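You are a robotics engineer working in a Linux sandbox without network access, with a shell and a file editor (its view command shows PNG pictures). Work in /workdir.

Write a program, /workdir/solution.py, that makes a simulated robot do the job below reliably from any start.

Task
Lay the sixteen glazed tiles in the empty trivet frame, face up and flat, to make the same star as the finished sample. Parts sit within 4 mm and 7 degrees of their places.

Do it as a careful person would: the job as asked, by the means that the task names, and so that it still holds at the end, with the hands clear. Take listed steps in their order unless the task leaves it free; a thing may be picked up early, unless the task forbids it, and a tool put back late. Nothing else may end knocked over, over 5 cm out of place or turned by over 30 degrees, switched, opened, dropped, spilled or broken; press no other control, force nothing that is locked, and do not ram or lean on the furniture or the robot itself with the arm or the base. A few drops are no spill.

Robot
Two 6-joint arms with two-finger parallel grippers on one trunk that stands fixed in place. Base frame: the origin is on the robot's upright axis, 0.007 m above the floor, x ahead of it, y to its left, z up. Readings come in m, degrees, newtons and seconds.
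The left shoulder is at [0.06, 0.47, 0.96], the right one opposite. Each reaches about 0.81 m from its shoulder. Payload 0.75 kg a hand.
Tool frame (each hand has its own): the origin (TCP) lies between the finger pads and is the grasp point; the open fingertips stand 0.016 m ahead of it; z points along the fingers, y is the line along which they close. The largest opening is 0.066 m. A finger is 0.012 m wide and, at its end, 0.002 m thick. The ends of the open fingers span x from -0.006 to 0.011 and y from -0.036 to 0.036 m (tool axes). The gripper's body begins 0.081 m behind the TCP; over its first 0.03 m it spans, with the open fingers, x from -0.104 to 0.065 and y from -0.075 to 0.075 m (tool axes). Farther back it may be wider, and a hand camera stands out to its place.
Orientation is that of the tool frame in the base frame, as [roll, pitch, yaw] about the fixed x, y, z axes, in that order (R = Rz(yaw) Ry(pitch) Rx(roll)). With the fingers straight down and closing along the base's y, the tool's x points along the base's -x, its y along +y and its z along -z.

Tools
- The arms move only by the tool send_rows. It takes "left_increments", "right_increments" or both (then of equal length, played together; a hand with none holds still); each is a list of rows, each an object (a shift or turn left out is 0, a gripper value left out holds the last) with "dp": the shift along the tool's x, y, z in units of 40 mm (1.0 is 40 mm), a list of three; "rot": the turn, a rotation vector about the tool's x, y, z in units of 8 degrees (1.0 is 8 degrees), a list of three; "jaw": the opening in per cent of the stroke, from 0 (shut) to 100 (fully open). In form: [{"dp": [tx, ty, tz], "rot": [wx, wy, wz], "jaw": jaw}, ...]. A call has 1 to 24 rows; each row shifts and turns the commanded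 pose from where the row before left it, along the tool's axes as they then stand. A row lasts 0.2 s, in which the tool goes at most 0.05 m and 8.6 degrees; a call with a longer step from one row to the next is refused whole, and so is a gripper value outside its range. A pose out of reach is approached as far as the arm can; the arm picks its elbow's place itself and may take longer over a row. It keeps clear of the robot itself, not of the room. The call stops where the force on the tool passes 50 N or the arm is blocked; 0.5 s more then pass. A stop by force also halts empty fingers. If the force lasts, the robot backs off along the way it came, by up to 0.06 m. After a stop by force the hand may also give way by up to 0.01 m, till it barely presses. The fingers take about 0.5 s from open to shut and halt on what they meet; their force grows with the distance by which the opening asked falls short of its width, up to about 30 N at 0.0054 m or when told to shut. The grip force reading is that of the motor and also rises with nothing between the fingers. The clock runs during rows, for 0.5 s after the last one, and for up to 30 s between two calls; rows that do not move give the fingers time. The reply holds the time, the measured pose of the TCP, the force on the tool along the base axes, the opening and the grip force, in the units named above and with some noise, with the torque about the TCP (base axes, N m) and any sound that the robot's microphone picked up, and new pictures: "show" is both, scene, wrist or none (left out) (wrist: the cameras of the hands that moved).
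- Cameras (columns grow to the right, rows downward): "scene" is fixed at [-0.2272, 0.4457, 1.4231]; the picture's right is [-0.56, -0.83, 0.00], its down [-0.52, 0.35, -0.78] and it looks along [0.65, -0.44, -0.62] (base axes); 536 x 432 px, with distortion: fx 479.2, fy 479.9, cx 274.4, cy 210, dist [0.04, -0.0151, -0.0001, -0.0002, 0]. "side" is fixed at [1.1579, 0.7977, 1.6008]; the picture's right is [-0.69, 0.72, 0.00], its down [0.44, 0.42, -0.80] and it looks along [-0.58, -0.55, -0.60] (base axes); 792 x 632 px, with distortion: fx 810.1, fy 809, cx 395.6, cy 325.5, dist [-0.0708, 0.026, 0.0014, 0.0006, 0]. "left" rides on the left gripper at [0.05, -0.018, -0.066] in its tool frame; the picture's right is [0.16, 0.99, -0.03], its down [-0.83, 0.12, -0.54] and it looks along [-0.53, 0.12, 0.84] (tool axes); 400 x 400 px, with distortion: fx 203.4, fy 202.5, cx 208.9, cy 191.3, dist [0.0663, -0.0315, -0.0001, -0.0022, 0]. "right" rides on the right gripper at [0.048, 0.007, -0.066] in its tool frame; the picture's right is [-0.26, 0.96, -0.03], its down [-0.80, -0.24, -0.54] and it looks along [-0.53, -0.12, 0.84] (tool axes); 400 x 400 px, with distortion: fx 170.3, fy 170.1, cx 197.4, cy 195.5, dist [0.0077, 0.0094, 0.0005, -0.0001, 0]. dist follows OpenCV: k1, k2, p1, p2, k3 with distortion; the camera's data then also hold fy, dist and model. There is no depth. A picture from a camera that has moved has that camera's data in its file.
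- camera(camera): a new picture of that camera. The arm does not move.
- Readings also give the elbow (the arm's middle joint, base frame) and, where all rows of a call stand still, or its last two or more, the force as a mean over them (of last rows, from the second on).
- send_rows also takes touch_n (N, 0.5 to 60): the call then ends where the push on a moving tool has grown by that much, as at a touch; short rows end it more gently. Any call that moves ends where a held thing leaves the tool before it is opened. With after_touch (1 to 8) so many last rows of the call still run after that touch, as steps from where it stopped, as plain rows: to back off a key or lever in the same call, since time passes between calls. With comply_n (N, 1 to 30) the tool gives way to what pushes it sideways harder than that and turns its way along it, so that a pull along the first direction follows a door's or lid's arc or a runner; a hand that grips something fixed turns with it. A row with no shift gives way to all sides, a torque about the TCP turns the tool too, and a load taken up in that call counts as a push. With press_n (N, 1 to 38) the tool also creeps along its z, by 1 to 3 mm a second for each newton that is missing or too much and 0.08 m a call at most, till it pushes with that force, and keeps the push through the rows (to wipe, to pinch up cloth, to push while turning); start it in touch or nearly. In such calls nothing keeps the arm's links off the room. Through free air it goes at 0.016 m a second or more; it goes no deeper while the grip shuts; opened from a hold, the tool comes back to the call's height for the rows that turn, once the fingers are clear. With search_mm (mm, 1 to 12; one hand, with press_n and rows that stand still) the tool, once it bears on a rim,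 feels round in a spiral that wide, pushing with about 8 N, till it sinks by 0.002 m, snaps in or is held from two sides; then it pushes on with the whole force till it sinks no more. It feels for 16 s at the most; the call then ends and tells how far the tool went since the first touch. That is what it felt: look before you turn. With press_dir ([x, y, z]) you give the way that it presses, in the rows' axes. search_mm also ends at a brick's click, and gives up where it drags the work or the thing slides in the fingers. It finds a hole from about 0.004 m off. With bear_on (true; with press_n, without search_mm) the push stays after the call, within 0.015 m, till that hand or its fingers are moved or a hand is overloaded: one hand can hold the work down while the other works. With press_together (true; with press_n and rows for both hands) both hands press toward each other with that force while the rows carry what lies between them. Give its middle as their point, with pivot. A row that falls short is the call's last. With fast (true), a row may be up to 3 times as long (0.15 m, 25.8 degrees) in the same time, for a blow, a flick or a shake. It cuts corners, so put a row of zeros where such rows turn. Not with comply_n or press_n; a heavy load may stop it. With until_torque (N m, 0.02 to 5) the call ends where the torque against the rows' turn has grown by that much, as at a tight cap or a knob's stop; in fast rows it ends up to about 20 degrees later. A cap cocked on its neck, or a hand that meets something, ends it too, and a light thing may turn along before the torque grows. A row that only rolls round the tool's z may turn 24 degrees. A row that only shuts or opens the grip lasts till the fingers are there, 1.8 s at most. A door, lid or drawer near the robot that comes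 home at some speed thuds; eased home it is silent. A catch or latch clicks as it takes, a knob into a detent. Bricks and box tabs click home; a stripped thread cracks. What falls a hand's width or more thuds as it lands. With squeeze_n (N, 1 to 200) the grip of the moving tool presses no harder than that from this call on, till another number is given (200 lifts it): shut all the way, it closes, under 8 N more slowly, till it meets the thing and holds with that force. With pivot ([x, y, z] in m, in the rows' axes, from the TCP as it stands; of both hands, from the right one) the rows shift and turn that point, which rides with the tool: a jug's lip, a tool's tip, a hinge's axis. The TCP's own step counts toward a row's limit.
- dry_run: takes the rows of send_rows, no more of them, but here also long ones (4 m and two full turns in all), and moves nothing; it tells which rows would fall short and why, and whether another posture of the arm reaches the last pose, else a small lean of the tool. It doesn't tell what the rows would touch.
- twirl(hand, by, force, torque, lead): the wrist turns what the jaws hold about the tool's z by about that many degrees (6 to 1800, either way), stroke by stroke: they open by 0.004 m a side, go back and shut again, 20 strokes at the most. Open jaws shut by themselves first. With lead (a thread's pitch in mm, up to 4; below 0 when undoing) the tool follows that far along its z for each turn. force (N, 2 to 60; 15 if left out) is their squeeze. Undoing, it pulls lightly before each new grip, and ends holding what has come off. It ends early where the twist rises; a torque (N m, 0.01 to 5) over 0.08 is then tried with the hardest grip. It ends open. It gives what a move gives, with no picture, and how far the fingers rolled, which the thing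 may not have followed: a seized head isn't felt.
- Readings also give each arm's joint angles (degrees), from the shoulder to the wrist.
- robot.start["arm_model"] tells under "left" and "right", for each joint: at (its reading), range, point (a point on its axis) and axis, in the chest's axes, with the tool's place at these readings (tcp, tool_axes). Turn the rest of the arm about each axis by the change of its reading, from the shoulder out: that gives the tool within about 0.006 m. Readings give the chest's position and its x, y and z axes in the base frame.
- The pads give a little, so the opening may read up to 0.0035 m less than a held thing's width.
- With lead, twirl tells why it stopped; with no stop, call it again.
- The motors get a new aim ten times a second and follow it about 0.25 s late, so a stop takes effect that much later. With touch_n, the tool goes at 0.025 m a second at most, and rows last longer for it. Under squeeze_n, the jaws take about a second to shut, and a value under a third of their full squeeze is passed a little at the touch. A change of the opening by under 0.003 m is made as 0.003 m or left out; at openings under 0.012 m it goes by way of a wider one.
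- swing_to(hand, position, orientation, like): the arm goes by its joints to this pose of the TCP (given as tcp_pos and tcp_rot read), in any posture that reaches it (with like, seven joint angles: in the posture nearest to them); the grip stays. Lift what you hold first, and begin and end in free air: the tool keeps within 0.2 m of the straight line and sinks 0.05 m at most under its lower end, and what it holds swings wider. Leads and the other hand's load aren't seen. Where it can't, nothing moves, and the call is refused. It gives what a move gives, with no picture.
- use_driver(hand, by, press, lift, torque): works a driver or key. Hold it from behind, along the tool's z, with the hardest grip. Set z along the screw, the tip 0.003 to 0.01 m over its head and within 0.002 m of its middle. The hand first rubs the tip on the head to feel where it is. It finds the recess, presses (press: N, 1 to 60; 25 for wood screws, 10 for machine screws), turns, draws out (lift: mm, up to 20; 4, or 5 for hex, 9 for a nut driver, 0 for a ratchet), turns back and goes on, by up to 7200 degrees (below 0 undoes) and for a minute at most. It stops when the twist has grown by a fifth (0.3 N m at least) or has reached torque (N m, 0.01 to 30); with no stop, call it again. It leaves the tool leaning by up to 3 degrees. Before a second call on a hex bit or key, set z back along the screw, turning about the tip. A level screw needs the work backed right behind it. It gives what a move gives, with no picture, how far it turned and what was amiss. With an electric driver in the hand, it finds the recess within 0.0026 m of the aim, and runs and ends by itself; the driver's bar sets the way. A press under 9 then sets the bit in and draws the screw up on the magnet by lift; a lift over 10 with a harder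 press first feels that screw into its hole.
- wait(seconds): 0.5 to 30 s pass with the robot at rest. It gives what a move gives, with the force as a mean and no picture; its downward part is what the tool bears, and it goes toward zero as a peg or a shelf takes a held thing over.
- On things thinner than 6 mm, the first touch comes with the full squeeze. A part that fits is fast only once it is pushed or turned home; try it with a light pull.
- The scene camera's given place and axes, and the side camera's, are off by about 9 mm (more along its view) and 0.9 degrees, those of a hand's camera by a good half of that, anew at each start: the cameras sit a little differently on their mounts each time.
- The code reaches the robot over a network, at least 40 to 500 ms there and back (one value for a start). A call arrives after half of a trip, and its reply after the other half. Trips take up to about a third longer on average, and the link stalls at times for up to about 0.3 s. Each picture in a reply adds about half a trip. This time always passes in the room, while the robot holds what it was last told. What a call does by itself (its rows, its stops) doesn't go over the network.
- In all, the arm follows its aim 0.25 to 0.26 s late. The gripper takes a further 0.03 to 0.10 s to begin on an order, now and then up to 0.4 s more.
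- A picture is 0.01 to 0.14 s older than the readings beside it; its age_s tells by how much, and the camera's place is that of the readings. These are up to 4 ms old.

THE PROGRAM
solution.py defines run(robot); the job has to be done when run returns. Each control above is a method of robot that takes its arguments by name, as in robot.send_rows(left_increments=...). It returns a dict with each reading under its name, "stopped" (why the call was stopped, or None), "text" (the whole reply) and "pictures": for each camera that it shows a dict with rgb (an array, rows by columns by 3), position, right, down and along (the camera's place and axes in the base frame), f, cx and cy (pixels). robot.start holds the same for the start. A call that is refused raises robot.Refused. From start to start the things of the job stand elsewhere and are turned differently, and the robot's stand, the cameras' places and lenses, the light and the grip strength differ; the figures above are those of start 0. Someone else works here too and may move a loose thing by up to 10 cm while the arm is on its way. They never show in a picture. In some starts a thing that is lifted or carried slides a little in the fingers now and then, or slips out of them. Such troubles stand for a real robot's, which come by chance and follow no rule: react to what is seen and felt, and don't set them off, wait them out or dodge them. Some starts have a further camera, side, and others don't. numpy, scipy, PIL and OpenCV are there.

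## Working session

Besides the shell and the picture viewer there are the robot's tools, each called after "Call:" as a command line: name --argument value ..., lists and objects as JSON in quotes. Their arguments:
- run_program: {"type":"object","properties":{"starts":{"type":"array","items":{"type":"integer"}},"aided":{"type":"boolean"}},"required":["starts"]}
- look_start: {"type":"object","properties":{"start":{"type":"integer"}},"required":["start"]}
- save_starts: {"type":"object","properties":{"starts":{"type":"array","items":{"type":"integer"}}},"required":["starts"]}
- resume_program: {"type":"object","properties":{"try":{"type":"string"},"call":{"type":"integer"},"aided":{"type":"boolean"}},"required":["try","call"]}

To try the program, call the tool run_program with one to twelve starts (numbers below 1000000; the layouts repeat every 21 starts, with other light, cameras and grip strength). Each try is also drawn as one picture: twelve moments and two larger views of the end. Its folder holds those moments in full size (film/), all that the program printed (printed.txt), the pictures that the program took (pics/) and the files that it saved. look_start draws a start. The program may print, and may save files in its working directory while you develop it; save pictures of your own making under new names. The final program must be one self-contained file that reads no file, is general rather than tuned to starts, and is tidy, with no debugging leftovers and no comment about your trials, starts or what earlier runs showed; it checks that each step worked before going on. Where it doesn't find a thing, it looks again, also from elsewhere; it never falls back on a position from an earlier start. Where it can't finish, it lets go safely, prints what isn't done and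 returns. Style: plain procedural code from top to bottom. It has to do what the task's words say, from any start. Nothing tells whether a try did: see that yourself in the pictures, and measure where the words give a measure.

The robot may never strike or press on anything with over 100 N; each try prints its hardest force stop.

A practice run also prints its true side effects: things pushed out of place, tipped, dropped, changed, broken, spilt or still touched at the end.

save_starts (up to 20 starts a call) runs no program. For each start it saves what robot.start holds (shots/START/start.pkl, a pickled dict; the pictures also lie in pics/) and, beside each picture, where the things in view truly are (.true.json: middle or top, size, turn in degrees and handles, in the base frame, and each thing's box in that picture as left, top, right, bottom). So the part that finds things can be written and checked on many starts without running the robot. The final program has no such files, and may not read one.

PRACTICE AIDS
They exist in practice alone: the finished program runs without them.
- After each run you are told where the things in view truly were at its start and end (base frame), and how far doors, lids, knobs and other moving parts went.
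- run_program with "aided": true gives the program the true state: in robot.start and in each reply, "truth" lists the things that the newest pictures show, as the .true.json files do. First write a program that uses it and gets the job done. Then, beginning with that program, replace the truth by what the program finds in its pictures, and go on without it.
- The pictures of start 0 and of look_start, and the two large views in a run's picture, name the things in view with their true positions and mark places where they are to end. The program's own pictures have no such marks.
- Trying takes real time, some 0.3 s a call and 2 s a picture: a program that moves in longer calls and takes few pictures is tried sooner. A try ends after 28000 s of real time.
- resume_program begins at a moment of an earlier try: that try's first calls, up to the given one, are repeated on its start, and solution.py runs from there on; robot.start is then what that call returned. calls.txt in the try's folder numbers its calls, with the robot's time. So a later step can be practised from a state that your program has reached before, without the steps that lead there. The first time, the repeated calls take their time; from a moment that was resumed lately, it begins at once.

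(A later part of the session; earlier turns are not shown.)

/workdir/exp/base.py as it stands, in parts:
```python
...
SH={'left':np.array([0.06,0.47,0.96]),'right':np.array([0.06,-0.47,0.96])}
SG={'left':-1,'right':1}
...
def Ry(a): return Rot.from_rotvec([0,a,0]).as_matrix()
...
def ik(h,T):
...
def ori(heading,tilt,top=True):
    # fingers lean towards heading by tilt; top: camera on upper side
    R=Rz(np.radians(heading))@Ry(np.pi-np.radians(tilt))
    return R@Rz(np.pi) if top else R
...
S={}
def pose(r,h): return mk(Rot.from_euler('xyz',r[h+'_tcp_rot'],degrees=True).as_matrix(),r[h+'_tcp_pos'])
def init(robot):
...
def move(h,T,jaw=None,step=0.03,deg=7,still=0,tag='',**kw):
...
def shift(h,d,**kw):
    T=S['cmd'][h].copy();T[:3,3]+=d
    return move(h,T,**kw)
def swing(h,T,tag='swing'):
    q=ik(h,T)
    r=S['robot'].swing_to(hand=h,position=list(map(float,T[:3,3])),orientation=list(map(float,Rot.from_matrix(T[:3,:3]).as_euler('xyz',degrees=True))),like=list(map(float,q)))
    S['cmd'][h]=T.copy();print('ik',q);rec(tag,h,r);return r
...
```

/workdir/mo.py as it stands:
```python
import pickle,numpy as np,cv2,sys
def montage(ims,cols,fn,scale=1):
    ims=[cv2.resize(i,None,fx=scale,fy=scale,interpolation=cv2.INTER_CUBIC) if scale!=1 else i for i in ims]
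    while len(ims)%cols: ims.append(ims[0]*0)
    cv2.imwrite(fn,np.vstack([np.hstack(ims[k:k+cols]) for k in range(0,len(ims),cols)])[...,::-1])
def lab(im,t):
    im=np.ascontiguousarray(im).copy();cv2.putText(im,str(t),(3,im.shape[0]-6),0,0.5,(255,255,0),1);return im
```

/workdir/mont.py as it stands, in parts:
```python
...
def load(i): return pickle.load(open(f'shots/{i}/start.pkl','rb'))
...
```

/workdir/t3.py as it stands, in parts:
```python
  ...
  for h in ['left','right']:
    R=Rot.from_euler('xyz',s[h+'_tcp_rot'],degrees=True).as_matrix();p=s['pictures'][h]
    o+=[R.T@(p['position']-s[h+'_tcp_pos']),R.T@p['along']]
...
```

View /workdir/v/z.png

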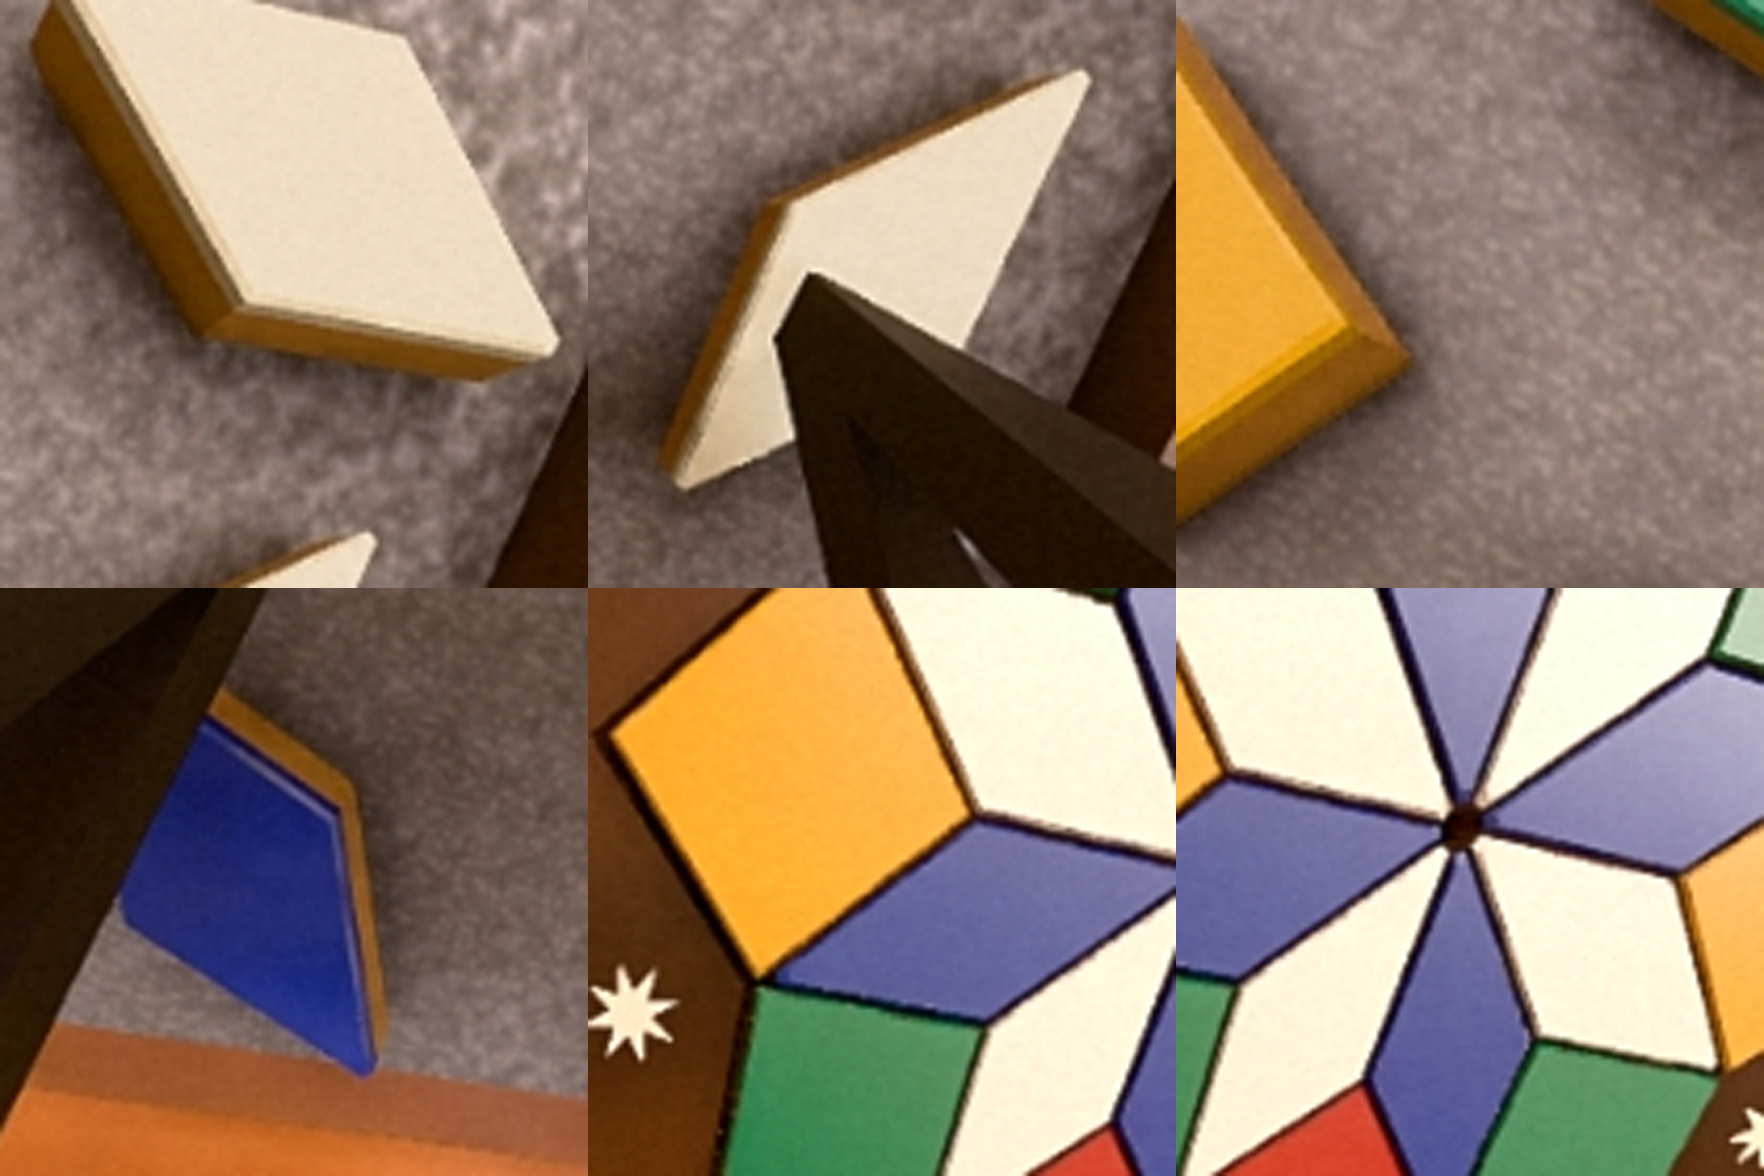

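```bash
cd /workdir; cat > geo.py <<'E'
import pickle,numpy as np,cv2
from scipy.spatial.transform import Rotation as Rot
from scipy.optimize import least_squares
from scipy import ndimage as ndi
from mo import *
np.set_printoptions(precision=4,suppress=True,linewidth=170)
def mk(R,p):
    T=np.eye(4);T[:3,:3]=R;T[:3,3]=p;return T
def Rz(a): return Rot.from_rotvec([0,0,a]).as_matrix()
def ex(v): return mk(Rot.from_rotvec(v[3:6]).as_matrix(),v[:3])
def lg(T): return np.r_[T[:3,3],Rot.from_matrix(T[:3,:3]).as_rotvec()]
inv=np.linalg.inv
def tr(T,P): return P@T[:3,:3].T+T[:3,3]
def camT(p):
    R=np.array([p['right'],p['down'],p['along']]).T
    u,_,v=np.linalg.svd(R)
    return mk(u@v,p['position'])
def pose(r,h): return mk(Rot.from_euler('xyz',r[h+'_tcp_rot'],degrees=True).as_matrix(),r[h+'_tcp_pos'])
def proj(p,P):
    z=np.maximum(P[...,2],1e-3);x=P[...,0]/z;y=P[...,1]/z
    k1,k2,p1,p2,k3=p['dist'];r2=np.minimum(x*x+y*y,2.6)
    k=1+k1*r2+k2*r2*r2+k3*r2**3
    return np.stack([p['cx']+p['f']*(x*k+2*p1*x*y+p2*(r2+2*x*x)),p['cy']+p['fy']*(y*k+p1*(r2+2*y*y)+2*p2*x*y)],-1)
def rays(p,uv):
    K=np.array([[p['f'],0,p['cx']],[0,p['fy'],p['cy']],[0,0,1]])
    n=cv2.undistortPointsIter(np.array(uv,float).reshape(-1,1,2),K,np.array(p['dist']),None,None,(3,30,1e-9)).reshape(-1,2)
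    return np.c_[n,np.ones(len(n))]
def samp(im,uv): return cv2.remap(im,uv[...,0].astype('f4'),uv[...,1].astype('f4'),cv2.INTER_CUBIC,borderMode=cv2.BORDER_REPLICATE)
def edge(im,uv,n,rng):
    t=np.arange(-rng-1,rng+1.01,0.25)
    pr=samp(im,uv[:,None]+t[None,:,None]*n[:,None])
    g=np.linalg.norm(pr[:,4:]-pr[:,:-4],axis=2);t=t[2:-2]
    k=np.clip(g.argmax(1),2,len(t)-3);i=np.arange(len(k))
    a,b,c=g[i,k-2],g[i,k],g[i,k+2]
    off=t[k]+0.5*np.clip(0.5*(a-c)/np.minimum(a-2*b+c,-1e-6),-1,1)
    return off,b*(b>=a)*(b>=c)
def ring(r,z,a0=0,n=8):
    a=np.radians(a0)+np.arange(n)*2*np.pi/n
    return np.c_[r*np.cos(a),r*np.sin(a),z+0*a]
def polypts(V,m=8,lo=0.12):
    t=np.linspace(lo,1-lo,m);D=np.roll(V,-1,0)-V
    return (V[:,None]+t[None,:,None]*D[:,None]).reshape(-1,3),np.repeat(D/np.linalg.norm(D,axis=1)[:,None],m,0)
def normals(p,T,P,D):
    uv=proj(p,tr(T,P));d=proj(p,tr(T,P+1e-4*D))-uv;d/=np.linalg.norm(d,axis=1)[:,None]+1e-12
    return uv,np.c_[-d[:,1],d[:,0]]
def draw(im,uv,col,k=1,closed=True):
    cv2.polylines(im,[np.clip(np.round(((uv+0.5)*k-0.5)*16),-1e6,1e6).astype('i4')],closed,col,1,cv2.LINE_AA,4)
E
cat > t4.py <<'E'
from geo import *
L=pickle.load(open('runs/004_start7/log.pkl','rb'))
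idx=[6, 9, 10, 11, 16, 20, 24, 28, 32, 36, 40, 44, 48, 52, 56, 60,66,71,0]
P={i:L[i]['r']['pictures']['left'] for i in idx}
fm=np.max([P[i]['rgb'][...,0] for i in idx],0)<105
fm=cv2.dilate(fm.astype('u1'),np.ones((9,9)))>0
F=mk(Rz(np.radians(-84)),[0.458,0,0.776])
def star(a,z): 
    V=np.zeros((16,3));V[0::2]=ring(a*1.84776,z);V[1::2]=ring(a*2.41421,z,22.5);return V
def star2(r1,r2,z): 
    V=np.zeros((16,3));V[0::2]=ring(r1,z);V[1::2]=ring(r2,z,22.5);return V
g=np.array([0.082,0.107,-0.010,0.1065,0.0])
def model(g):
    a=[polypts(star2(g[0],g[1],0)),polypts(star2(g[0],g[1],g[2])),polypts(ring(0.1315,0),14)]
    return np.vstack([x[0] for x in a]),np.vstack([x[1] for x in a])
Ts={};B={}
E=np.eye(4)
for i in idx:
    p=P[i];T=inv(camT(p)@E)@F
    im=p['rgb'].astype('f4');m=(im[...,2]>150)&(im[...,1]>180)
    n,l,st,c=cv2.connectedComponentsWithStats(m.astype('u1'))
    ok=[k for k in range(1,n) if st[k,4]>12 and st[k,4]<900 and st[k,0]>0 and st[k,1]>0 and st[k,0]+st[k,2]<400 and not fm[l==k].any() and st[k,4]<0.62*st[k,2]*st[k,3] and np.median(im[...,2][ndi.binary_dilation(l==k,iterations=5)&~ndi.binary_dilation(l==k,iterations=2)])<125]
    c=c[ok];uv=proj(p,tr(T,ring(g[3],0)))
    d=np.linalg.norm(uv[:,None]-c[None],axis=2);j=d.argmin(1);s=d.min(1)<18
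    B[i]=(np.where(s)[0],c[j[s]])
    r=least_squares(lambda v:np.r_[(proj(p,tr(ex(v)@T,ring(g[3],0)[s]))-c[j[s]]).ravel(),v[:3]*100,v[3:]*30],np.zeros(6),loss='soft_l1')
    Ts[i]=ex(r.x)@T;E=inv(camT(p))@F@inv(Ts[i])
for rng in [3,2.5,1.5,1,1]:
    obs={}
    Pm,D=model(g)
    for i in idx:
        p=P[i];uv,n=normals(p,Ts[i],Pm,D)
        ok=(uv>5).all(1)&(uv<394).all(1);u=np.clip(uv,0,399).astype(int);ok&=~fm[u[:,1],u[:,0]]
        C=inv(Ts[i])[:3,3];N=np.c_[-D[:,1],D[:,0],0*D[:,0]]
        vis=((C-Pm)*N).sum(1)>0.02
        ok[128:256]&=vis[128:256]&(i not in(6,66,71,0,9));
        if i in (6,66,71,0,9): ok[:128]&=~vis[:128]
        off,s=edge(p['rgb'].astype('f4'),uv,n,rng);ok&=s>8
        obs[i]=(ok,uv+off[:,None]*n,n)
    def res(x):
        Pm,_=model(x[:5]);o=[]
        for k,i in enumerate(idx):
            T=ex(x[5+6*k:11+6*k])@Ts[i];ok,q,n=obs[i]
            o.append(((proj(P[i],tr(T,Pm[ok]))-q[ok])*n[ok]).sum(1))
            o.append(2*(proj(P[i],tr(T,ring(x[3],x[4])[B[i][0]]))-B[i][1]).ravel())
        return np.concatenate(o)
    r=least_squares(res,np.r_[g,np.zeros(6*len(idx))],loss='cauchy',f_scale=0.4,max_nfev=15)
    g=r.x[:5]
    for k,i in enumerate(idx): Ts[i]=ex(r.x[5+6*k:11+6*k])@Ts[i]
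    print(g*1000,np.median(abs(r.fun)))
ims=[]
for i in idx:
    p=P[i];Tt=pose(L[i]['r'],'left');X=inv(Tt)@camT(p);true=F@inv(Ts[i])@inv(X)
    print(i,len(B[i][0]),Tt[:3,3],np.round((true[:3,3]-Tt[:3,3])*1000,1),np.round(np.degrees(Rot.from_matrix(true[:3,:3]@Tt[:3,:3].T).as_rotvec()),2),L[i]['r']['left_joint angles'],np.round(lg(X)*1000,1))
    im=cv2.resize(p['rgb'],None,fx=2,fy=2)
    for V in [star2(g[0],g[1],0),star2(g[0],g[1],g[2]),ring(0.1315,0),ring(g[3],0)]: draw(im,proj(p,tr(Ts[i],polypts(V,6,0)[0])),(0,255,255),2)
    ims.append(lab(im,i))
montage([ims[k] for k in (2,8,16,17)],2,'v/z.png',0.8)
pickle.dump(Ts,open('Ts7.pkl','wb'))
E
python3 t4.py
```

```text
[ 81.148  106.0569  -9.1079 104.0361   0.7751] 0.14403588305849535
[ 80.8965 105.7138  -9.094  103.6492   0.8603] 0.11438886660480985
[ 80.8652 105.669   -9.052  103.6488   0.8461] 0.1055920853137299
[ 80.8623 105.6647  -9.0462 103.6281   0.8721] 0.10131646574614964
[ 80.8627 105.6626  -9.047  103.617    0.8846] 0.09971549359921228
6 7 [0.4387 0.0234 0.9906] [ 3.8  3.  -2.6] [ 1.17  1.07 -0.28] [53.6, 29.2, 0.0, 66.0, -13.4, 59.0, -152.1] [  46.5  -11.3  -64.9 -568.1 -451.5 1297.8]
9 6 [0.4482 0.0097 0.915 ] [ 5.6  3.6 -2.5] [ 1.22  1.12 -0.08] [53.6, 35.3, 0.0, 70.4, -15.2, 48.1, -149.3] [  45.7  -11.7  -65.1 -568.7 -452.2 1297.8]
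10 6 [0.4483 0.0105 0.8464] [ 6.6  4.3 -2.7] [1.28 1.05 0.13] [53.6, 40.4, 0.0, 75.0, -18.4, 38.7, -145.0] [  46.1  -11.5  -65.4 -568.3 -451.3 1298.8]
11 3 [0.4476 0.012  0.8167] [ 6.8  4.7 -2.6] [1.26 0.94 0.24] [53.5, 43.0, 0.0, 76.6, -20.2, 34.9, -142.8] [  45.9  -11.4  -65.1 -569.4 -451.1 1298. ]
16 2 [0.4528 0.0132 0.8114] [ 6.5  4.7 -2.2] [1.26 1.   0.21] [52.9, 44.1, 0.0, 75.5, -19.6, 35.0, -143.9] [  46.2  -11.7  -65.  -568.6 -451.2 1297.5]
20 2 [0.4611 0.0134 0.8104] [ 6.3  4.5 -2.5] [1.19 1.03 0.19] [52.2, 45.1, 0.0, 73.8, -18.7, 35.5, -145.3] [  46.3  -11.6  -65.1 -569.5 -451.1 1299. ]
24 2 [0.4576 0.015  0.8062] [ 6.6  4.8 -2.5] [1.17 0.98 0.19] [52.5, 45.1, 0.0, 74.5, -19.2, 35.4, -144.4] [  46.1  -11.5  -65.3 -568.5 -450.9 1298.8]
28 2 [0.4474 0.0156 0.7977] [ 6.9  5.  -2.2] [1.2  0.95 0.26] [53.3, 45.1, 0.0, 76.0, -20.2, 35.0, -142.7] [  46.1  -11.5  -65.  -569.7 -451.4 1298.5]
32 2 [0.4442 0.0213 0.7957] [ 6.7  4.8 -2.3] [1.21 0.91 0.26] [53.2, 44.2, 0.0, 78.3, -20.4, 33.7, -142.6] [  46.2  -11.5  -65.2 -569.2 -452.4 1298.9]
36 2 [0.4441 0.0302 0.7967] [ 7.   4.6 -2.4] [1.2  0.93 0.27] [52.6, 42.8, 0.0, 80.7, -20.7, 32.5, -142.6] [  46.   -11.5  -65.5 -568.9 -451.3 1298.9]
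40 2 [0.4468 0.0249 0.8044] [ 6.8  4.8 -2.6] [1.23 0.95 0.28] [52.8, 42.8, 0.0, 79.3, -20.6, 33.3, -142.6] [  46.2  -11.5  -65.2 -569.5 -451.4 1298.7]
44 2 [0.4475 0.015  0.8106] [ 7.   4.8 -2.4] [1.23 0.97 0.27] [53.4, 43.4, 0.0, 77.1, -20.5, 34.4, -142.6] [  46.   -11.7  -65.  -569.2 -451.3 1298.4]
48 2 [0.4472 0.0157 0.8117] [ 6.8  4.7 -2.2] [1.24 0.98 0.23] [53.4, 43.4, 0.0, 76.6, -19.9, 35.4, -143.1] [  46.   -11.2  -64.9 -568.3 -451.6 1297.7]
52 2 [0.4459 0.0172 0.8111] [ 6.4  4.6 -2.6] [1.21 1.04 0.22] [53.4, 43.4, 0.0, 76.5, -19.4, 36.3, -143.7] [  46.2  -11.6  -65.2 -568.5 -450.6 1298.8]
56 2 [0.447  0.0157 0.8119] [ 6.9  4.8 -2.4] [1.21 1.04 0.24] [53.4, 43.4, 0.0, 76.4, -19.7, 35.8, -143.4] [  46.1  -11.3  -65.2 -568.4 -451.3 1298.8]
60 3 [0.4488 0.0134 0.8135] [ 6.7  4.8 -2.4] [1.25 0.95 0.25] [53.4, 43.4, 0.0, 76.5, -20.2, 34.8, -142.7] [  46.1  -11.5  -64.9 -569.8 -451.5 1298.5]
66 2 [0.4788 0.199  0.9346] [12.   7.9 -0.7] [ 0.06  3.71 -0.34] [38.3, 16.0, 0.0, 97.9, -20.3, 42.8, -139.9] [  46.1  -11.3  -65.  -569.  -450.9 1298.9]
71 2 [0.5988 0.0537 0.9369] [30.4 11.9 -6.4] [-0.05  6.5   1.73] [45.7, 42.2, 0.0, 74.2, -93.7, 28.6, -74.2] [  46.1  -11.4  -65.  -569.6 -450.9 1298.1]
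0 2 [0.3293 0.1278 1.0435] [-0.6  5.5  0.2] [ 0.56  2.34 -0.9 ] [51.8, 15.7, 0.0, 72.3, 0.1, 92.9, 51.4] [  46.3  -11.6  -64.9 -569.1 -452.3 1297.7]
```

View /workdir/v/z.png

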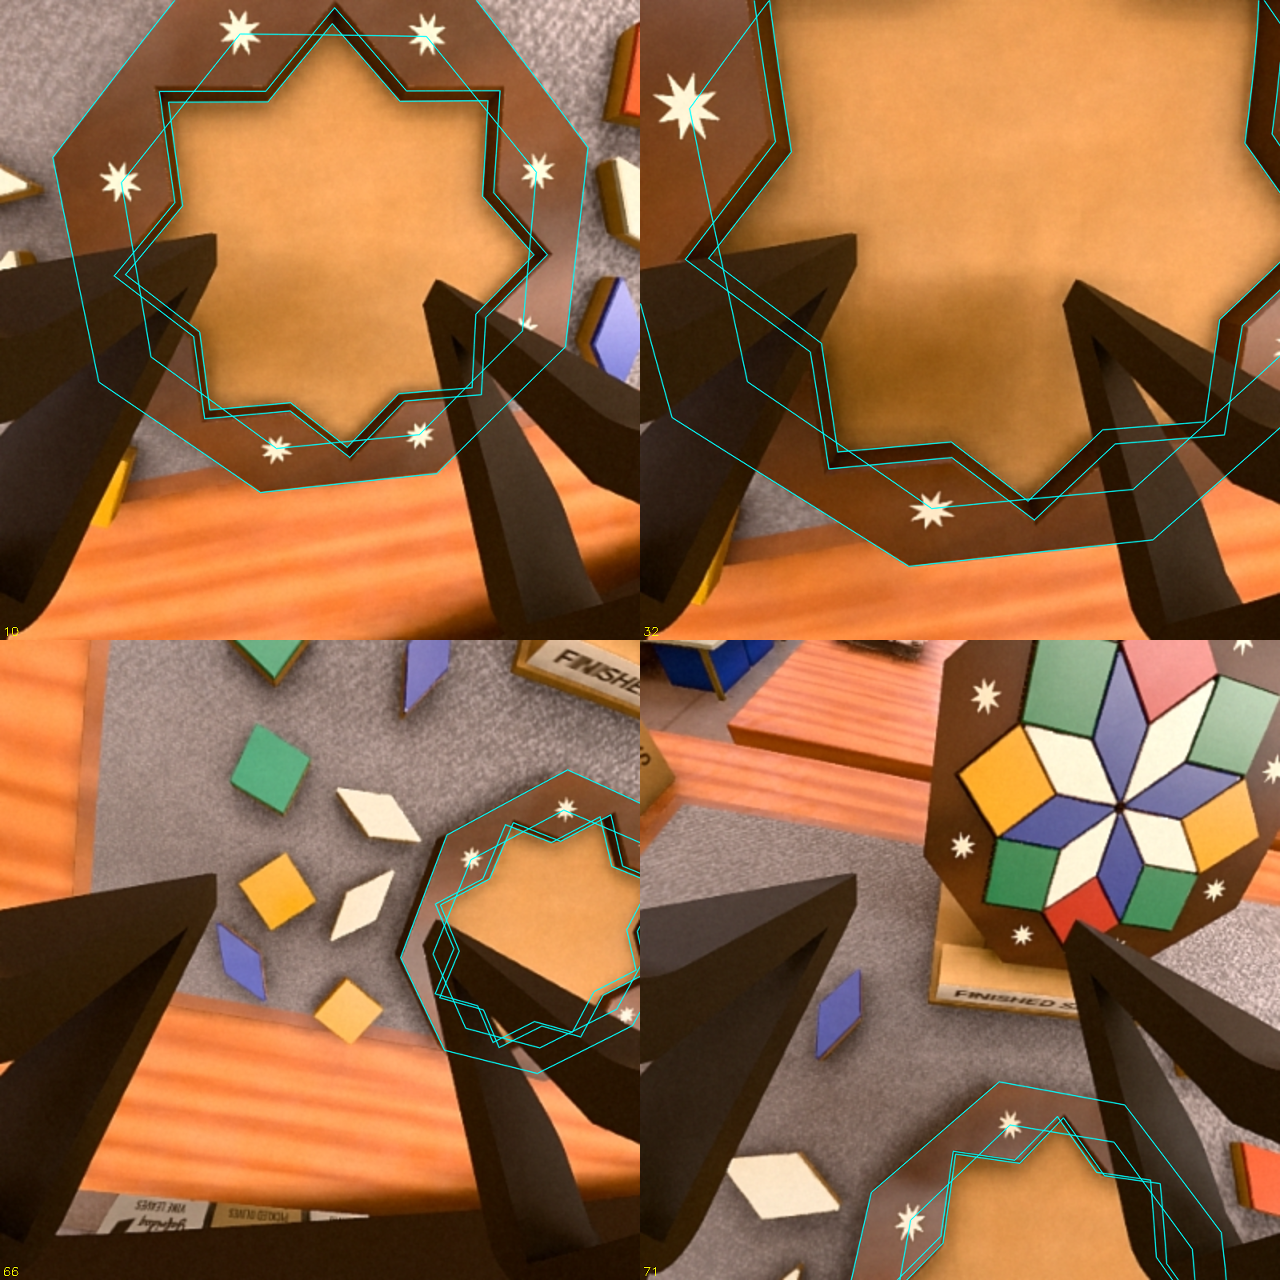

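```bash
cd /workdir; cat >> exp/base.py <<'E'
def fk(h,q):
    q=np.radians(q);s=SG[h]
    R1=Rz(s*q[0])@Ry(q[1]);R2=R1@Ry(q[3]);R=R2@Rz(s*q[4])@Ry(q[5])@Rz(s*q[6])
    return mk(R,SH[h]+R1@[.0595,0,.3]+R2@[0,0,.3]+R@[0,0,.1998])
E
cat > exp/e2.py <<'E'
def main(robot):
    tru=robot.start['truth']
    print(str(tru)[:300])
    th=tru if isinstance(tru,list) else tru['things']
    fr=[t for t in th if 'frame' in t['name']][0]
    c=np.array(fr['centre']);c[2]=fr['foot_top_z'][1]
    rng=np.random.default_rng(1)
    for h in SH: move(h,mk(ori(0,0,False),[0.33,-SG[h]*0.35,1.03]),tag='park')
    for h in SH:
        d=c-SH[h];rad=np.degrees(np.arctan2(d[1],d[0]));u=np.array([d[0],d[1],0]);dist=np.linalg.norm(u);u/=dist
        back=max(0,dist-0.62)
        for sg in [1,-1]:
            swing(h,mk(ori(rad+sg*20,30),c+[0,0,0.2]-u*(back+.04)))
            for k in range(9):
                dl=sg*rng.uniform(10,60);t=rng.uniform(12,40)
                for n in range(20):
                    T=mk(ori(rad+dl,t),c+[rng.uniform(-.015,.015),rng.uniform(-.015,.015),rng.uniform(0.08,0.16)]-u*n*0.005)
                    q=ik(h,T)
                    if q is not None and q[3]>30: break
                move(h,T,still=3,show='wrist',tag='view',jaw=[100,100,100,100,100,100,70,45,20][k])
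            move(h,mk(ori(rad+sg*20,30),c+[0,0,0.2]-u*(back+.04)),jaw=100,still=3,show='wrist',tag='view')
        tl=sorted([t for t in th if 'tile' in t['name'] and (t['centre'][1]-c[1])*SG[h]<0],key=lambda t:t['centre'][0])
        m=np.mean([t['centre'] for t in tl],0);d=m-SH[h];rad=np.degrees(np.arctan2(d[1],d[0]))
        move(h,mk(ori(rad-20,30),m+[0,0,0.2]),still=3,show='wrist',tag='tiles')
        for t in tl[:7]:
            m=np.array(t['centre']);d=m-SH[h];rad=np.degrees(np.arctan2(d[1],d[0]))
            move(h,mk(ori(rad-20,30),m+[0,0,0.1]),still=2,tag='tilehi')
            move(h,mk(ori(rad-20,30),m+[0,0,0.06]),still=3,show='wrist',tag='tile')
        shift(h,[0,0,0.15])
        for kind in ['square','diamond']:
            t=[t for t in tl if kind in t['name']][0]
            m=np.array(t['centre']);d=m-SH[h];rad=np.degrees(np.arctan2(d[1],d[0]))
            swing(h,mk(ori(rad,25,False),m+[0,0,0.2]))
            move(h,mk(ori(rad,35,False),m+[0,0,0.055]),still=3,show='wrist',tag='graze')
            shift(h,[0,0,0.15])
        move(h,mk(ori(0,0,False),[0.33,-SG[h]*0.35,1.03]),tag='park',show='scene')
E
cat exp/base.py exp/e2.py > solution.py
```

```text
(no output)
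```

Call:
run_program --starts '[7,11,5]' --aided true

```text
start 7: the program ran to its end; ended at 185 s after 92 calls; force stops 0; side effects: none; picture: runs/005_start7/film.png
truly, at the start (base frame, m): empty trivet frame middle [0.458, 0.0, 0.766], turned -84.0 degrees; green square tile middle [0.402, -0.264, 0.764], turned -20.0 degrees; red square tile middle [0.321, -0.221, 0.764], turned -171.0 degrees; green square tile middle [0.581, 0.234, 0.764], turned -163.0 degrees; yellow square tile middle [0.395, 0.172, 0.764], turned 5.0 degrees; green square tile middle [0.588, -0.18, 0.764], turned -152.0 degrees; red square tile middle [0.493, -0.186, 0.764], turned 111.0 degrees; green square tile middle [0.666, 0.234, 0.764], turned 6.0 degrees; yellow square tile middle [0.495, 0.23, 0.764], turned -11.0 degrees; blue diamond tile middle [0.439, 0.26, 0.764], turned 29.0 degrees; white diamond tile middle [0.478, -0.265, 0.764], turned 158.0 degrees; blue diamond tile middle [0.656, 0.126, 0.764], turned 158.0 degrees; white diamond tile middle [0.429, -0.167, 0.764], turned 26.0 degrees; blue diamond tile middle [0.548, -0.306, 0.764], turned -128.0 degrees; white diamond tile middle [0.486, 0.164, 0.764], turned 139.0 degrees; blue diamond tile middle [0.364, -0.138, 0.764], turned -10.0 degrees
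truly, at the end (base frame, m): empty trivet frame middle [0.458, 0.0, 0.766], turned -84.0 degrees; green square tile middle [0.402, -0.264, 0.764], turned -20.0 degrees; red square tile middle [0.321, -0.221, 0.764], turned -171.0 degrees; green square tile middle [0.581, 0.234, 0.764], turned -163.0 degrees; yellow square tile middle [0.395, 0.172, 0.764], turned 5.0 degrees; green square tile middle [0.588, -0.18, 0.764], turned -152.0 degrees; red square tile middle [0.493, -0.186, 0.764], turned 111.0 degrees; green square tile middle [0.666, 0.234, 0.764], turned 6.0 degrees; yellow square tile middle [0.495, 0.23, 0.764], turned -11.0 degrees; blue diamond tile middle [0.439, 0.26, 0.764], turned 29.0 degrees; white diamond tile middle [0.478, -0.265, 0.764], turned 158.0 degrees; blue diamond tile middle [0.656, 0.126, 0.764], turned 158.0 degrees; white diamond tile middle [0.429, -0.167, 0.764], turned 26.0 degrees; blue diamond tile middle [0.548, -0.306, 0.764], turned -128.0 degrees; white diamond tile middle [0.486, 0.164, 0.764], turned 139.0 degrees; blue diamond tile middle [0.364, -0.138, 0.764], turned -10.0 degrees
0.8, -123.3] 
79 tilehi right t=159.9 p [ 0.4717 -0.2686  0.8495] err [ -6.3  -3.6 -14.5] [-1.   1.8 -0.2] F [0.4, -0.3, -2.4] w 0.0658 0.1 q [31.4, 18.1, 0.0, 114.0, -29.9, 25.4, -130.2] 
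80 tile right t=161.5 p [ 0.4757 -0.2669  0.8229] err [-2.3 -1.9 -1.1] [-0.3  0.4 -0.2] F [0.4, 0.5, 1.6] w 0.0658 0.1 q [31.4, 22.0, 0.0, 115.1, -38.9, 20.1, -120.6] 
81 tilehi right t=163.2 p [ 0.4896 -0.1896  0.8574] err [-3.4 -3.6 -6.6] [-0.5  1.  -0.2] F [-3.3, -1.7, 0.5] w 0.0658 0.1 q [37.7, 24.9, 0.0, 100.8, -24.3, 30.0, -136.9] 
82 tile right t=164.8 p [ 0.4917 -0.1883  0.8205] err [-1.3 -2.3 -3.5] [-0.4  0.7 -0.2] F [0.3, -0.4, 0.9] w 0.0658 0.1 q [37.7, 29.4, 0.0, 101.7, -29.5, 24.8, -131.1] 
83 tilehi right t=166.8 p [ 0.5394 -0.3082  0.8458] err [ -8.6  -2.2 -18.2] [-1.   2.1  0. ] F [0.8, 0.8, -3.2] w 0.0658 0.0 q [23.4, 25.5, 0.0, 102.1, -25.4, 29.4, -135.8] 
84 tile right t=168.4 p [ 0.5442 -0.3068  0.8224] err [-3.8 -0.8 -1.6] [-0.3  0.4  0. ] F [-0.1, 0.3, 1.9] w 0.0658 0.1 q [23.4, 28.5, 0.0, 103.1, -31.0, 24.4, -129.7] 
85  right t=170.3 p [ 0.5442 -0.3073  0.9529] err [ -3.8  -1.3 -21.1] [-1.   2.1  0. ] F [0.0, 0.5, -1.9] w 0.0658 0.0 q [23.3, 16.6, 0.0, 93.1, -17.0, 46.2, -146.5] 
ik [ 43.6521 -10.9065   0.     124.6429   0.      41.2636  -0.    ]
86 swing right t=172.9 p [ 0.3211 -0.2232  0.9558] err [ 0.1 -2.2 -8.2] [-1.   0.8  0.1] F [2.5, 2.0, -0.1] w 0.0658 0.1 q [43.4, -9.8, 0.0, 124.9, 0.0, 41.4, -0.4] 
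87 graze right t=175.1 p [ 0.3192 -0.2207  0.8168] err [-1.8  0.3 -2.2] [-0.3  0.3  0.3] F [0.4, 0.5, 1.8] w 0.0658 0.0 q [43.9, 9.1, 0.0, 143.1, -0.3, -6.7, 0.2] 
88  right t=177.0 p [ 0.3161 -0.2257  0.9568] err [ -4.9  -4.7 -12.2] [-1.1  1.2 -0.1] F [0.8, 0.7, -1.6] w 0.0658 0.0 q [43.7, -15.1, 0.0, 133.2, 0.0, 28.5, 0.0] 
ik [ 47.5208   5.1121   0.     106.075   -0.      43.8129   0.    ]
89 swing right t=178.3 p [ 0.3613 -0.1418  0.9576] err [-2.7 -3.8 -6.4] [-0.7  0.4 -0.2] F [-1.8, -2.5, -0.4] w 0.0658 0.1 q [47.6, 5.1, 0.0, 107.2, -0.3, 43.5, 0.4] 
90 graze right t=180.5 p [ 0.3641 -0.1407  0.8166] err [ 0.1 -2.7 -2.4] [-0.4  0.4 -0.2] F [0.3, 0.0, 1.6] w 0.0658 0.1 q [47.2, 19.6, 0.0, 123.8, 2.4, 2.1, -2.5] 
91  right t=182.4 p [ 0.3603 -0.1416  0.9533] err [ -3.7  -3.6 -15.7] [-1.6  1.5  0.2] F [-0.5, 0.1, -2.1] w 0.0658 0.1 q [47.5, 2.0, 0.0, 115.1, 0.3, 30.2, -0.5] 
92 park right t=184.8 p [ 0.3285 -0.3505  1.0201] err [-1.5 -0.5 -9.9] [-0.8  1.4  0.5] F [0.2, 0.6, -1.6] w 0.0658 0.1 q [24.1, -10.6, 0.0, 109.5, -0.1, 82.8, 23.6]

start 11: the program ran to its end; ended at 201 s after 92 calls; force stops 0; side effects: none; picture: runs/005_start11/film.png
truly, at the start (base frame, m): empty trivet frame middle [0.545, 0.024, 0.763], turned -51.0 degrees; green square tile middle [0.669, 0.303, 0.761], turned -20.0 degrees; red square tile middle [0.508, 0.287, 0.761], turned 124.0 degrees; green square tile middle [0.413, 0.218, 0.761], turned -38.0 degrees; yellow square tile middle [0.613, 0.285, 0.761], turned -31.0 degrees; green square tile middle [0.674, -0.128, 0.761], turned -88.0 degrees; red square tile middle [0.503, -0.216, 0.761], turned 126.0 degrees; green square tile middle [0.435, -0.21, 0.761], turned 106.0 degrees; yellow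 square tile middle [0.602, -0.123, 0.761], turned 167.0 degrees; blue diamond tile middle [0.523, 0.217, 0.761], turned -39.0 degrees; white diamond tile middle [0.58, -0.253, 0.761], turned -82.0 degrees; blue diamond tile middle [0.668, 0.204, 0.761], turned -97.0 degrees; white diamond tile middle [0.529, -0.124, 0.761], turned 178.0 degrees; blue diamond tile middle [0.432, 0.314, 0.761], turned 74.0 degrees; white diamond tile middle [0.598, 0.218, 0.761], turned -145.0 degrees; blue diamond tile middle [0.661, -0.217, 0.761], turned 0.0 degrees
truly, at the end (base frame, m): empty trivet frame middle [0.545, 0.024, 0.763], turned -51.0 degrees; green square tile middle [0.669, 0.303, 0.761], turned -20.0 degrees; red square tile middle [0.508, 0.287, 0.761], turned 124.0 degrees; green square tile middle [0.413, 0.218, 0.761], turned -38.0 degrees; yellow square tile middle [0.613, 0.285, 0.761], turned -31.0 degrees; green square tile middle [0.674, -0.128, 0.761], turned -88.0 degrees; red square tile middle [0.503, -0.216, 0.761], turned 126.0 degrees; green square tile middle [0.435, -0.21, 0.761], turned 106.0 degrees; yellow square tile middle [0.602, -0.123, 0.761], turned 167.0 degrees; blue diamond tile middle [0.523, 0.217, 0.761], turned -39.0 degrees; white diamond tile middle [0.58, -0.253, 0.761], turned -82.0 degrees; blue diamond tile middle [0.668, 0.204, 0.761], turned -97.0 degrees; white diamond tile middle [0.529, -0.124, 0.761], turned 178.0 degrees; blue diamond tile middle [0.432, 0.314, 0.761], turned 74.0 degrees; white diamond tile middle [0.598, 0.218, 0.761], turned -145.0 degrees; blue diamond tile middle [0.661, -0.217, 0.761], turned 0.0 degrees
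0, 89.4, -25.1, 29.2, -136.5] 
79 tilehi right t=174.2 p [ 0.5958 -0.1255  0.8509] err [ -6.2  -2.5 -10.1] [-0.3  0.7 -0.1] F [-4.6, -3.0, 1.0] w 0.066 0.0 q [36.3, 47.6, 0.0, 60.5, -16.2, 46.0, -147.6] 
80 tile right t=175.9 p [ 0.5984 -0.1235  0.8133] err [-3.6 -0.5 -7.7] [-0.2  0.6 -0.1] F [-1.0, -1.1, 0.7] w 0.066 0.1 q [36.3, 51.4, 0.0, 60.8, -17.4, 41.9, -146.0] 
81 tilehi right t=178.0 p [ 0.6538 -0.2235  0.8327] err [ -7.2  -6.5 -28.3] [-1.2  2.1  0.1] F [1.2, 0.5, -2.2] w 0.066 0.0 q [26.1, 51.4, 0.0, 56.3, -15.6, 47.8, -149.1] 
82 tile right t=179.7 p [ 0.6564 -0.2215  0.8133] err [-4.6 -4.5 -7.7] [-0.4  0.6 -0. ] F [0.3, 0.1, 1.4] w 0.066 0.0 q [26.2, 52.8, 0.0, 58.0, -17.0, 43.2, -146.9] 
83 tilehi right t=181.4 p [ 0.6694 -0.1422  0.8438] err [ -4.6 -14.2 -17.2] [-0.6  1.  -0.7] F [-2.9, -1.7, 1.5] w 0.066 0.0 q [31.5, 70.7, 0.0, 16.3, -12.2, 66.6, -154.9] 
84 tile right t=183.2 p [ 0.669  -0.1423  0.8051] err [ -5.  -14.3 -15.9] [-0.5  1.  -0.6] F [1.5, 0.8, 1.8] w 0.066 0.0 q [31.5, 70.7, 0.0, 23.7, -13.0, 59.4, -153.1] 
85  right t=184.7 p [ 0.6685 -0.1428  0.8591] err [  -5.5  -14.8 -111.9] [-0.5  0.9 -0.8] F [-0.6, -1.3, 0.6] w 0.066 0.0 q [31.5, 70.7, 0.0, 13.4, -12.1, 69.4, -155.4] 
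ik [ 34.7349   6.3953   0.     104.9969   0.      43.6078  -0.    ]
86 swing right t=187.6 p [ 0.4349 -0.2121  0.9474] err [ -0.1  -2.1 -13.6] [-1.3  1.3  0. ] F [4.0, 2.5, 0.1] w 0.066 0.1 q [34.6, 7.9, 0.0, 105.2, -0.2, 43.7, -0.2] 
87 graze right t=189.9 p [ 0.4359 -0.2118  0.8157] err [ 0.9 -1.8 -0.3] [-0.4  0.4 -0.2] F [0.6, 0.5, 2.3] w 0.066 0.1 q [34.5, 20.7, 0.0, 122.1, 0.8, 2.8, -0.9] 
88  right t=192.0 p [ 0.4302 -0.2152  0.9507] err [ -4.8  -5.2 -15.3] [-1.3  1.9  0.1] F [0.9, 0.8, -2.4] w 0.066 0.1 q [34.5, 2.9, 0.0, 114.4, 0.3, 30.0, -0.6] 
ik [36.4177 30.1555  0.     68.9411  0.     55.9034 -0.    ]
89 swing right t=193.8 p [ 0.5265 -0.1269  0.9515] err [-2.5 -2.9 -9.5] [-0.4  0.9 -0. ] F [-3.9, -3.7, -1.4] w 0.066 0.0 q [36.2, 30.4, 0.0, 70.1, 0.2, 55.6, -0.2] 
90 graze right t=196.2 p [ 0.5265 -0.1263  0.8101] err [-2.5 -2.3 -5.9] [-0.4  0.4 -0.3] F [0.5, -0.2, 1.5] w 0.066 0.0 q [36.5, 37.8, 0.0, 90.4, -0.7, 17.4, 0.9] 
91  right t=198.3 p [ 0.5239 -0.1274  0.9393] err [ -5.1  -3.4 -26.7] [-1.6  2.  -0.1] F [0.2, 0.1, -0.8] w 0.066 0.2 q [36.5, 26.1, 0.0, 82.4, -0.3, 39.1, 0.3] 
92 park right t=201.2 p [ 0.3315 -0.3488  1.0227] err [ 1.5  1.2 -7.3] [-0.6  0.6  0.2] F [3.1, 0.9, 1.0] w 0.066 0.1 q [24.2, -10.6, 0.0, 109.0, -0.3, 82.4, 24.0]

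start 5: the program ran to its end; ended at 189 s after 92 calls; force stops 0; side effects: none; picture: runs/005_start5/film.png
truly, at the start (base frame, m): empty trivet frame middle [0.49, -0.063, 0.752], turned -68.0 degrees; green square tile middle [0.506, -0.24, 0.75], turned 155.0 degrees; red square tile middle [0.682, 0.164, 0.75], turned 160.0 degrees; green square tile middle [0.448, 0.115, 0.75], turned 55.0 degrees; yellow square tile middle [0.6, -0.274, 0.75], turned -168.0 degrees; green square tile middle [0.411, -0.299, 0.75], turned 102.0 degrees; red square tile middle [0.533, 0.197, 0.75], turned -114.0 degrees; green square tile middle [0.341, -0.309, 0.75], turned -97.0 degrees; yellow square tile middle [0.61, 0.161, 0.75], turned -132.0 degrees; blue diamond tile middle [0.464, 0.221, 0.75], turned 68.0 degrees; white diamond tile middle [0.469, -0.327, 0.75], turned 6.0 degrees; blue diamond tile middle [0.673, 0.092, 0.75], turned 154.0 degrees; white diamond tile middle [0.45, -0.232, 0.75], turned 81.0 degrees; blue diamond tile middle [0.555, -0.335, 0.75], turned -128.0 degrees; white diamond tile middle [0.53, 0.12, 0.75], turned -99.0 degrees; blue diamond tile middle [0.589, 0.09, 0.75], turned -130.0 degrees
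truly, at the end (base frame, m): empty trivet frame middle [0.49, -0.063, 0.752], turned -68.0 degrees; green square tile middle [0.506, -0.24, 0.75], turned 155.0 degrees; red square tile middle [0.682, 0.164, 0.75], turned 160.0 degrees; green square tile middle [0.448, 0.115, 0.75], turned 55.0 degrees; yellow square tile middle [0.6, -0.274, 0.75], turned -168.0 degrees; green square tile middle [0.411, -0.299, 0.75], turned 102.0 degrees; red square tile middle [0.533, 0.197, 0.75], turned -114.0 degrees; green square tile middle [0.341, -0.309, 0.75], turned -97.0 degrees; yellow square tile middle [0.61, 0.161, 0.75], turned -132.0 degrees; blue diamond tile middle [0.464, 0.221, 0.75], turned 68.0 degrees; white diamond tile middle [0.469, -0.327, 0.75], turned 6.0 degrees; blue diamond tile middle [0.673, 0.092, 0.75], turned 154.0 degrees; white diamond tile middle [0.45, -0.232, 0.75], turned 81.0 degrees; blue diamond tile middle [0.555, -0.335, 0.75], turned -128.0 degrees; white diamond tile middle [0.53, 0.12, 0.75], turned -99.0 degrees; blue diamond tile middle [0.589, 0.09, 0.75], turned -130.0 degrees
, 16.1, -106.5] 
79 tilehi right t=164.0 p [ 0.5006 -0.2433  0.8441] err [-5.4 -3.3 -5.9] [-0.6  0.9 -0.2] F [-4.0, -2.6, -0.2] w 0.0659 0.0 q [32.1, 23.8, 0.0, 105.9, -28.5, 26.6, -132.1] 
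80 tile right t=165.6 p [ 0.5049 -0.241   0.8078] err [-1.1 -1.  -2.2] [-0.4  0.5 -0.1] F [1.1, 0.1, 1.7] w 0.0659 0.1 q [32.1, 29.0, 0.0, 106.0, -35.4, 21.7, -124.7] 
81 tilehi right t=167.5 p [ 0.5476 -0.3386  0.827 ] err [ -7.4  -3.6 -23. ] [-0.8  2.3 -0.2] F [0.8, -0.1, -2.1] w 0.0659 0.1 q [19.8, 27.5, 0.0, 102.9, -27.5, 26.9, -133.4] 
82 tile right t=169.1 p [ 0.5535 -0.3364  0.8055] err [-1.5 -1.4 -4.5] [-0.1  0.4 -0.3] F [0.5, -0.6, 1.5] w 0.0659 0.0 q [19.9, 30.7, 0.0, 103.3, -34.0, 22.3, -126.1] 
83 tilehi right t=170.8 p [ 0.595  -0.2768  0.8417] err [-5.  -2.8 -8.3] [-0.4  1.3 -0.3] F [-2.8, -1.8, 1.3] w 0.0659 0.0 q [23.9, 35.4, 0.0, 85.3, -20.9, 34.7, -141.3] 
84 tile right t=172.4 p [ 0.5985 -0.275   0.8049] err [-1.5 -1.  -5.1] [-0.2  0.9 -0.1] F [0.4, 0.4, 2.6] w 0.0659 0.0 q [23.9, 39.8, 0.0, 85.4, -23.8, 30.1, -137.9] 
85  right t=174.2 p [ 0.5962 -0.277   0.9364] err [ -3.8  -3.  -23.6] [-1.1  2.3 -0.3] F [0.7, 0.1, -2.0] w 0.0659 0.0 q [24.0, 28.6, 0.0, 77.2, -15.7, 50.0, -148.6] 
ik [ 29.8107 -16.7184   0.     133.1108   0.      38.6076  -0.    ]
86 swing right t=176.9 p [ 0.3406 -0.3105  0.9445] err [-0.4 -1.5 -5.5] [-0.9  1.   0.3] F [2.6, 0.9, 1.6] w 0.0659 0.0 q [29.7, -15.8, 0.0, 133.0, -0.2, 39.1, -0.3] 
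87 graze right t=179.2 p [ 0.3411 -0.31    0.8035] err [ 0.1 -1.  -1.5] [-0.2  0.2 -0.1] F [0.6, 0.9, 1.2] w 0.0659 0.0 q [29.7, 8.4, 0.0, 150.7, 0.3, -13.8, -0.4] 
88  right t=181.0 p [ 0.3367 -0.3122  0.9464] err [-4.3 -3.2 -8.6] [-0.9  1.2 -0.2] F [1.1, 0.0, -1.1] w 0.0659 0.1 q [29.8, -21.1, 0.0, 140.7, -0.5, 27.0, 0.5] 
ik [ 31.3939   7.2808   0.     106.0809   0.      41.6383  -0.    ]
89 swing right t=182.5 p [ 0.4463 -0.2354  0.943 ] err [-3.7 -3.4 -7. ] [-0.5  0.8 -0.2] F [-2.6, -1.3, 0.0] w 0.0659 0.2 q [31.3, 7.4, 0.0, 107.1, -0.1, 41.5, 0.1] 
90 graze right t=184.7 p [ 0.4494 -0.2336  0.8043] err [-0.6 -1.6 -0.7] [-0.4  0.6  0. ] F [0.3, 1.0, 1.6] w 0.0659 0.0 q [31.3, 22.5, 0.0, 122.2, 2.1, 1.0, -2.4] 
91  right t=186.6 p [ 0.4452 -0.2351  0.9383] err [ -4.8  -3.1 -16.7] [-1.2  2.  -0.1] F [0.3, 0.3, -2.1] w 0.0659 0.1 q [31.4, 4.4, 0.0, 115.2, -0.2, 27.8, 0.2] 
92 park right t=188.6 p [ 0.3279 -0.3499  1.02  ] err [ -2.1   0.1 -10. ] [-1.   1.4  0.2] F [0.5, 0.6, -1.7] w 0.0659 0.1 q [24.4, -10.7, 0.0, 109.5, -0.3, 82.9, 24.2]
```

```bash
cd /workdir; head -c 400 runs/005_start7/printed.txt; python3 -c "
from mo import *
ims=[]
for s in [7,11,5]:
    L=pickle.load(open(f'runs/005_start{s}/log.pkl','rb'))
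    ims+=[lab(e['r']['pictures'][e['h']]['rgb'][0:200,100:300],(s,i)) for i,e in enumerate(L) if e['tag']=='graze']
montage(ims,4,'v/z.png',2.2)
"
```

```text
[{'name': 'empty trivet frame', 'centre': [0.458, 0.0, 0.766], 'size': [0.263, 0.263, 0.019], 'yaw': -84.0, 'tilt': 0, 'foot_top_z': [0.757, 0.776]}, {'name': 'green square tile', 'centre': [0.402, -0.264, 0.764], 'size': [0.06, 0.06, 0.015], 'yaw': -20.0, 'tilt': 0, 'foot_top_z': [0.757, 0.772]}, {
1 park left t=2.2 p [0.332  0.3509 1.0283] err [ 2.   0.9 -1.7] [-0.2  0.3  0.2] F [3.7, -0.9, 1.2]
```

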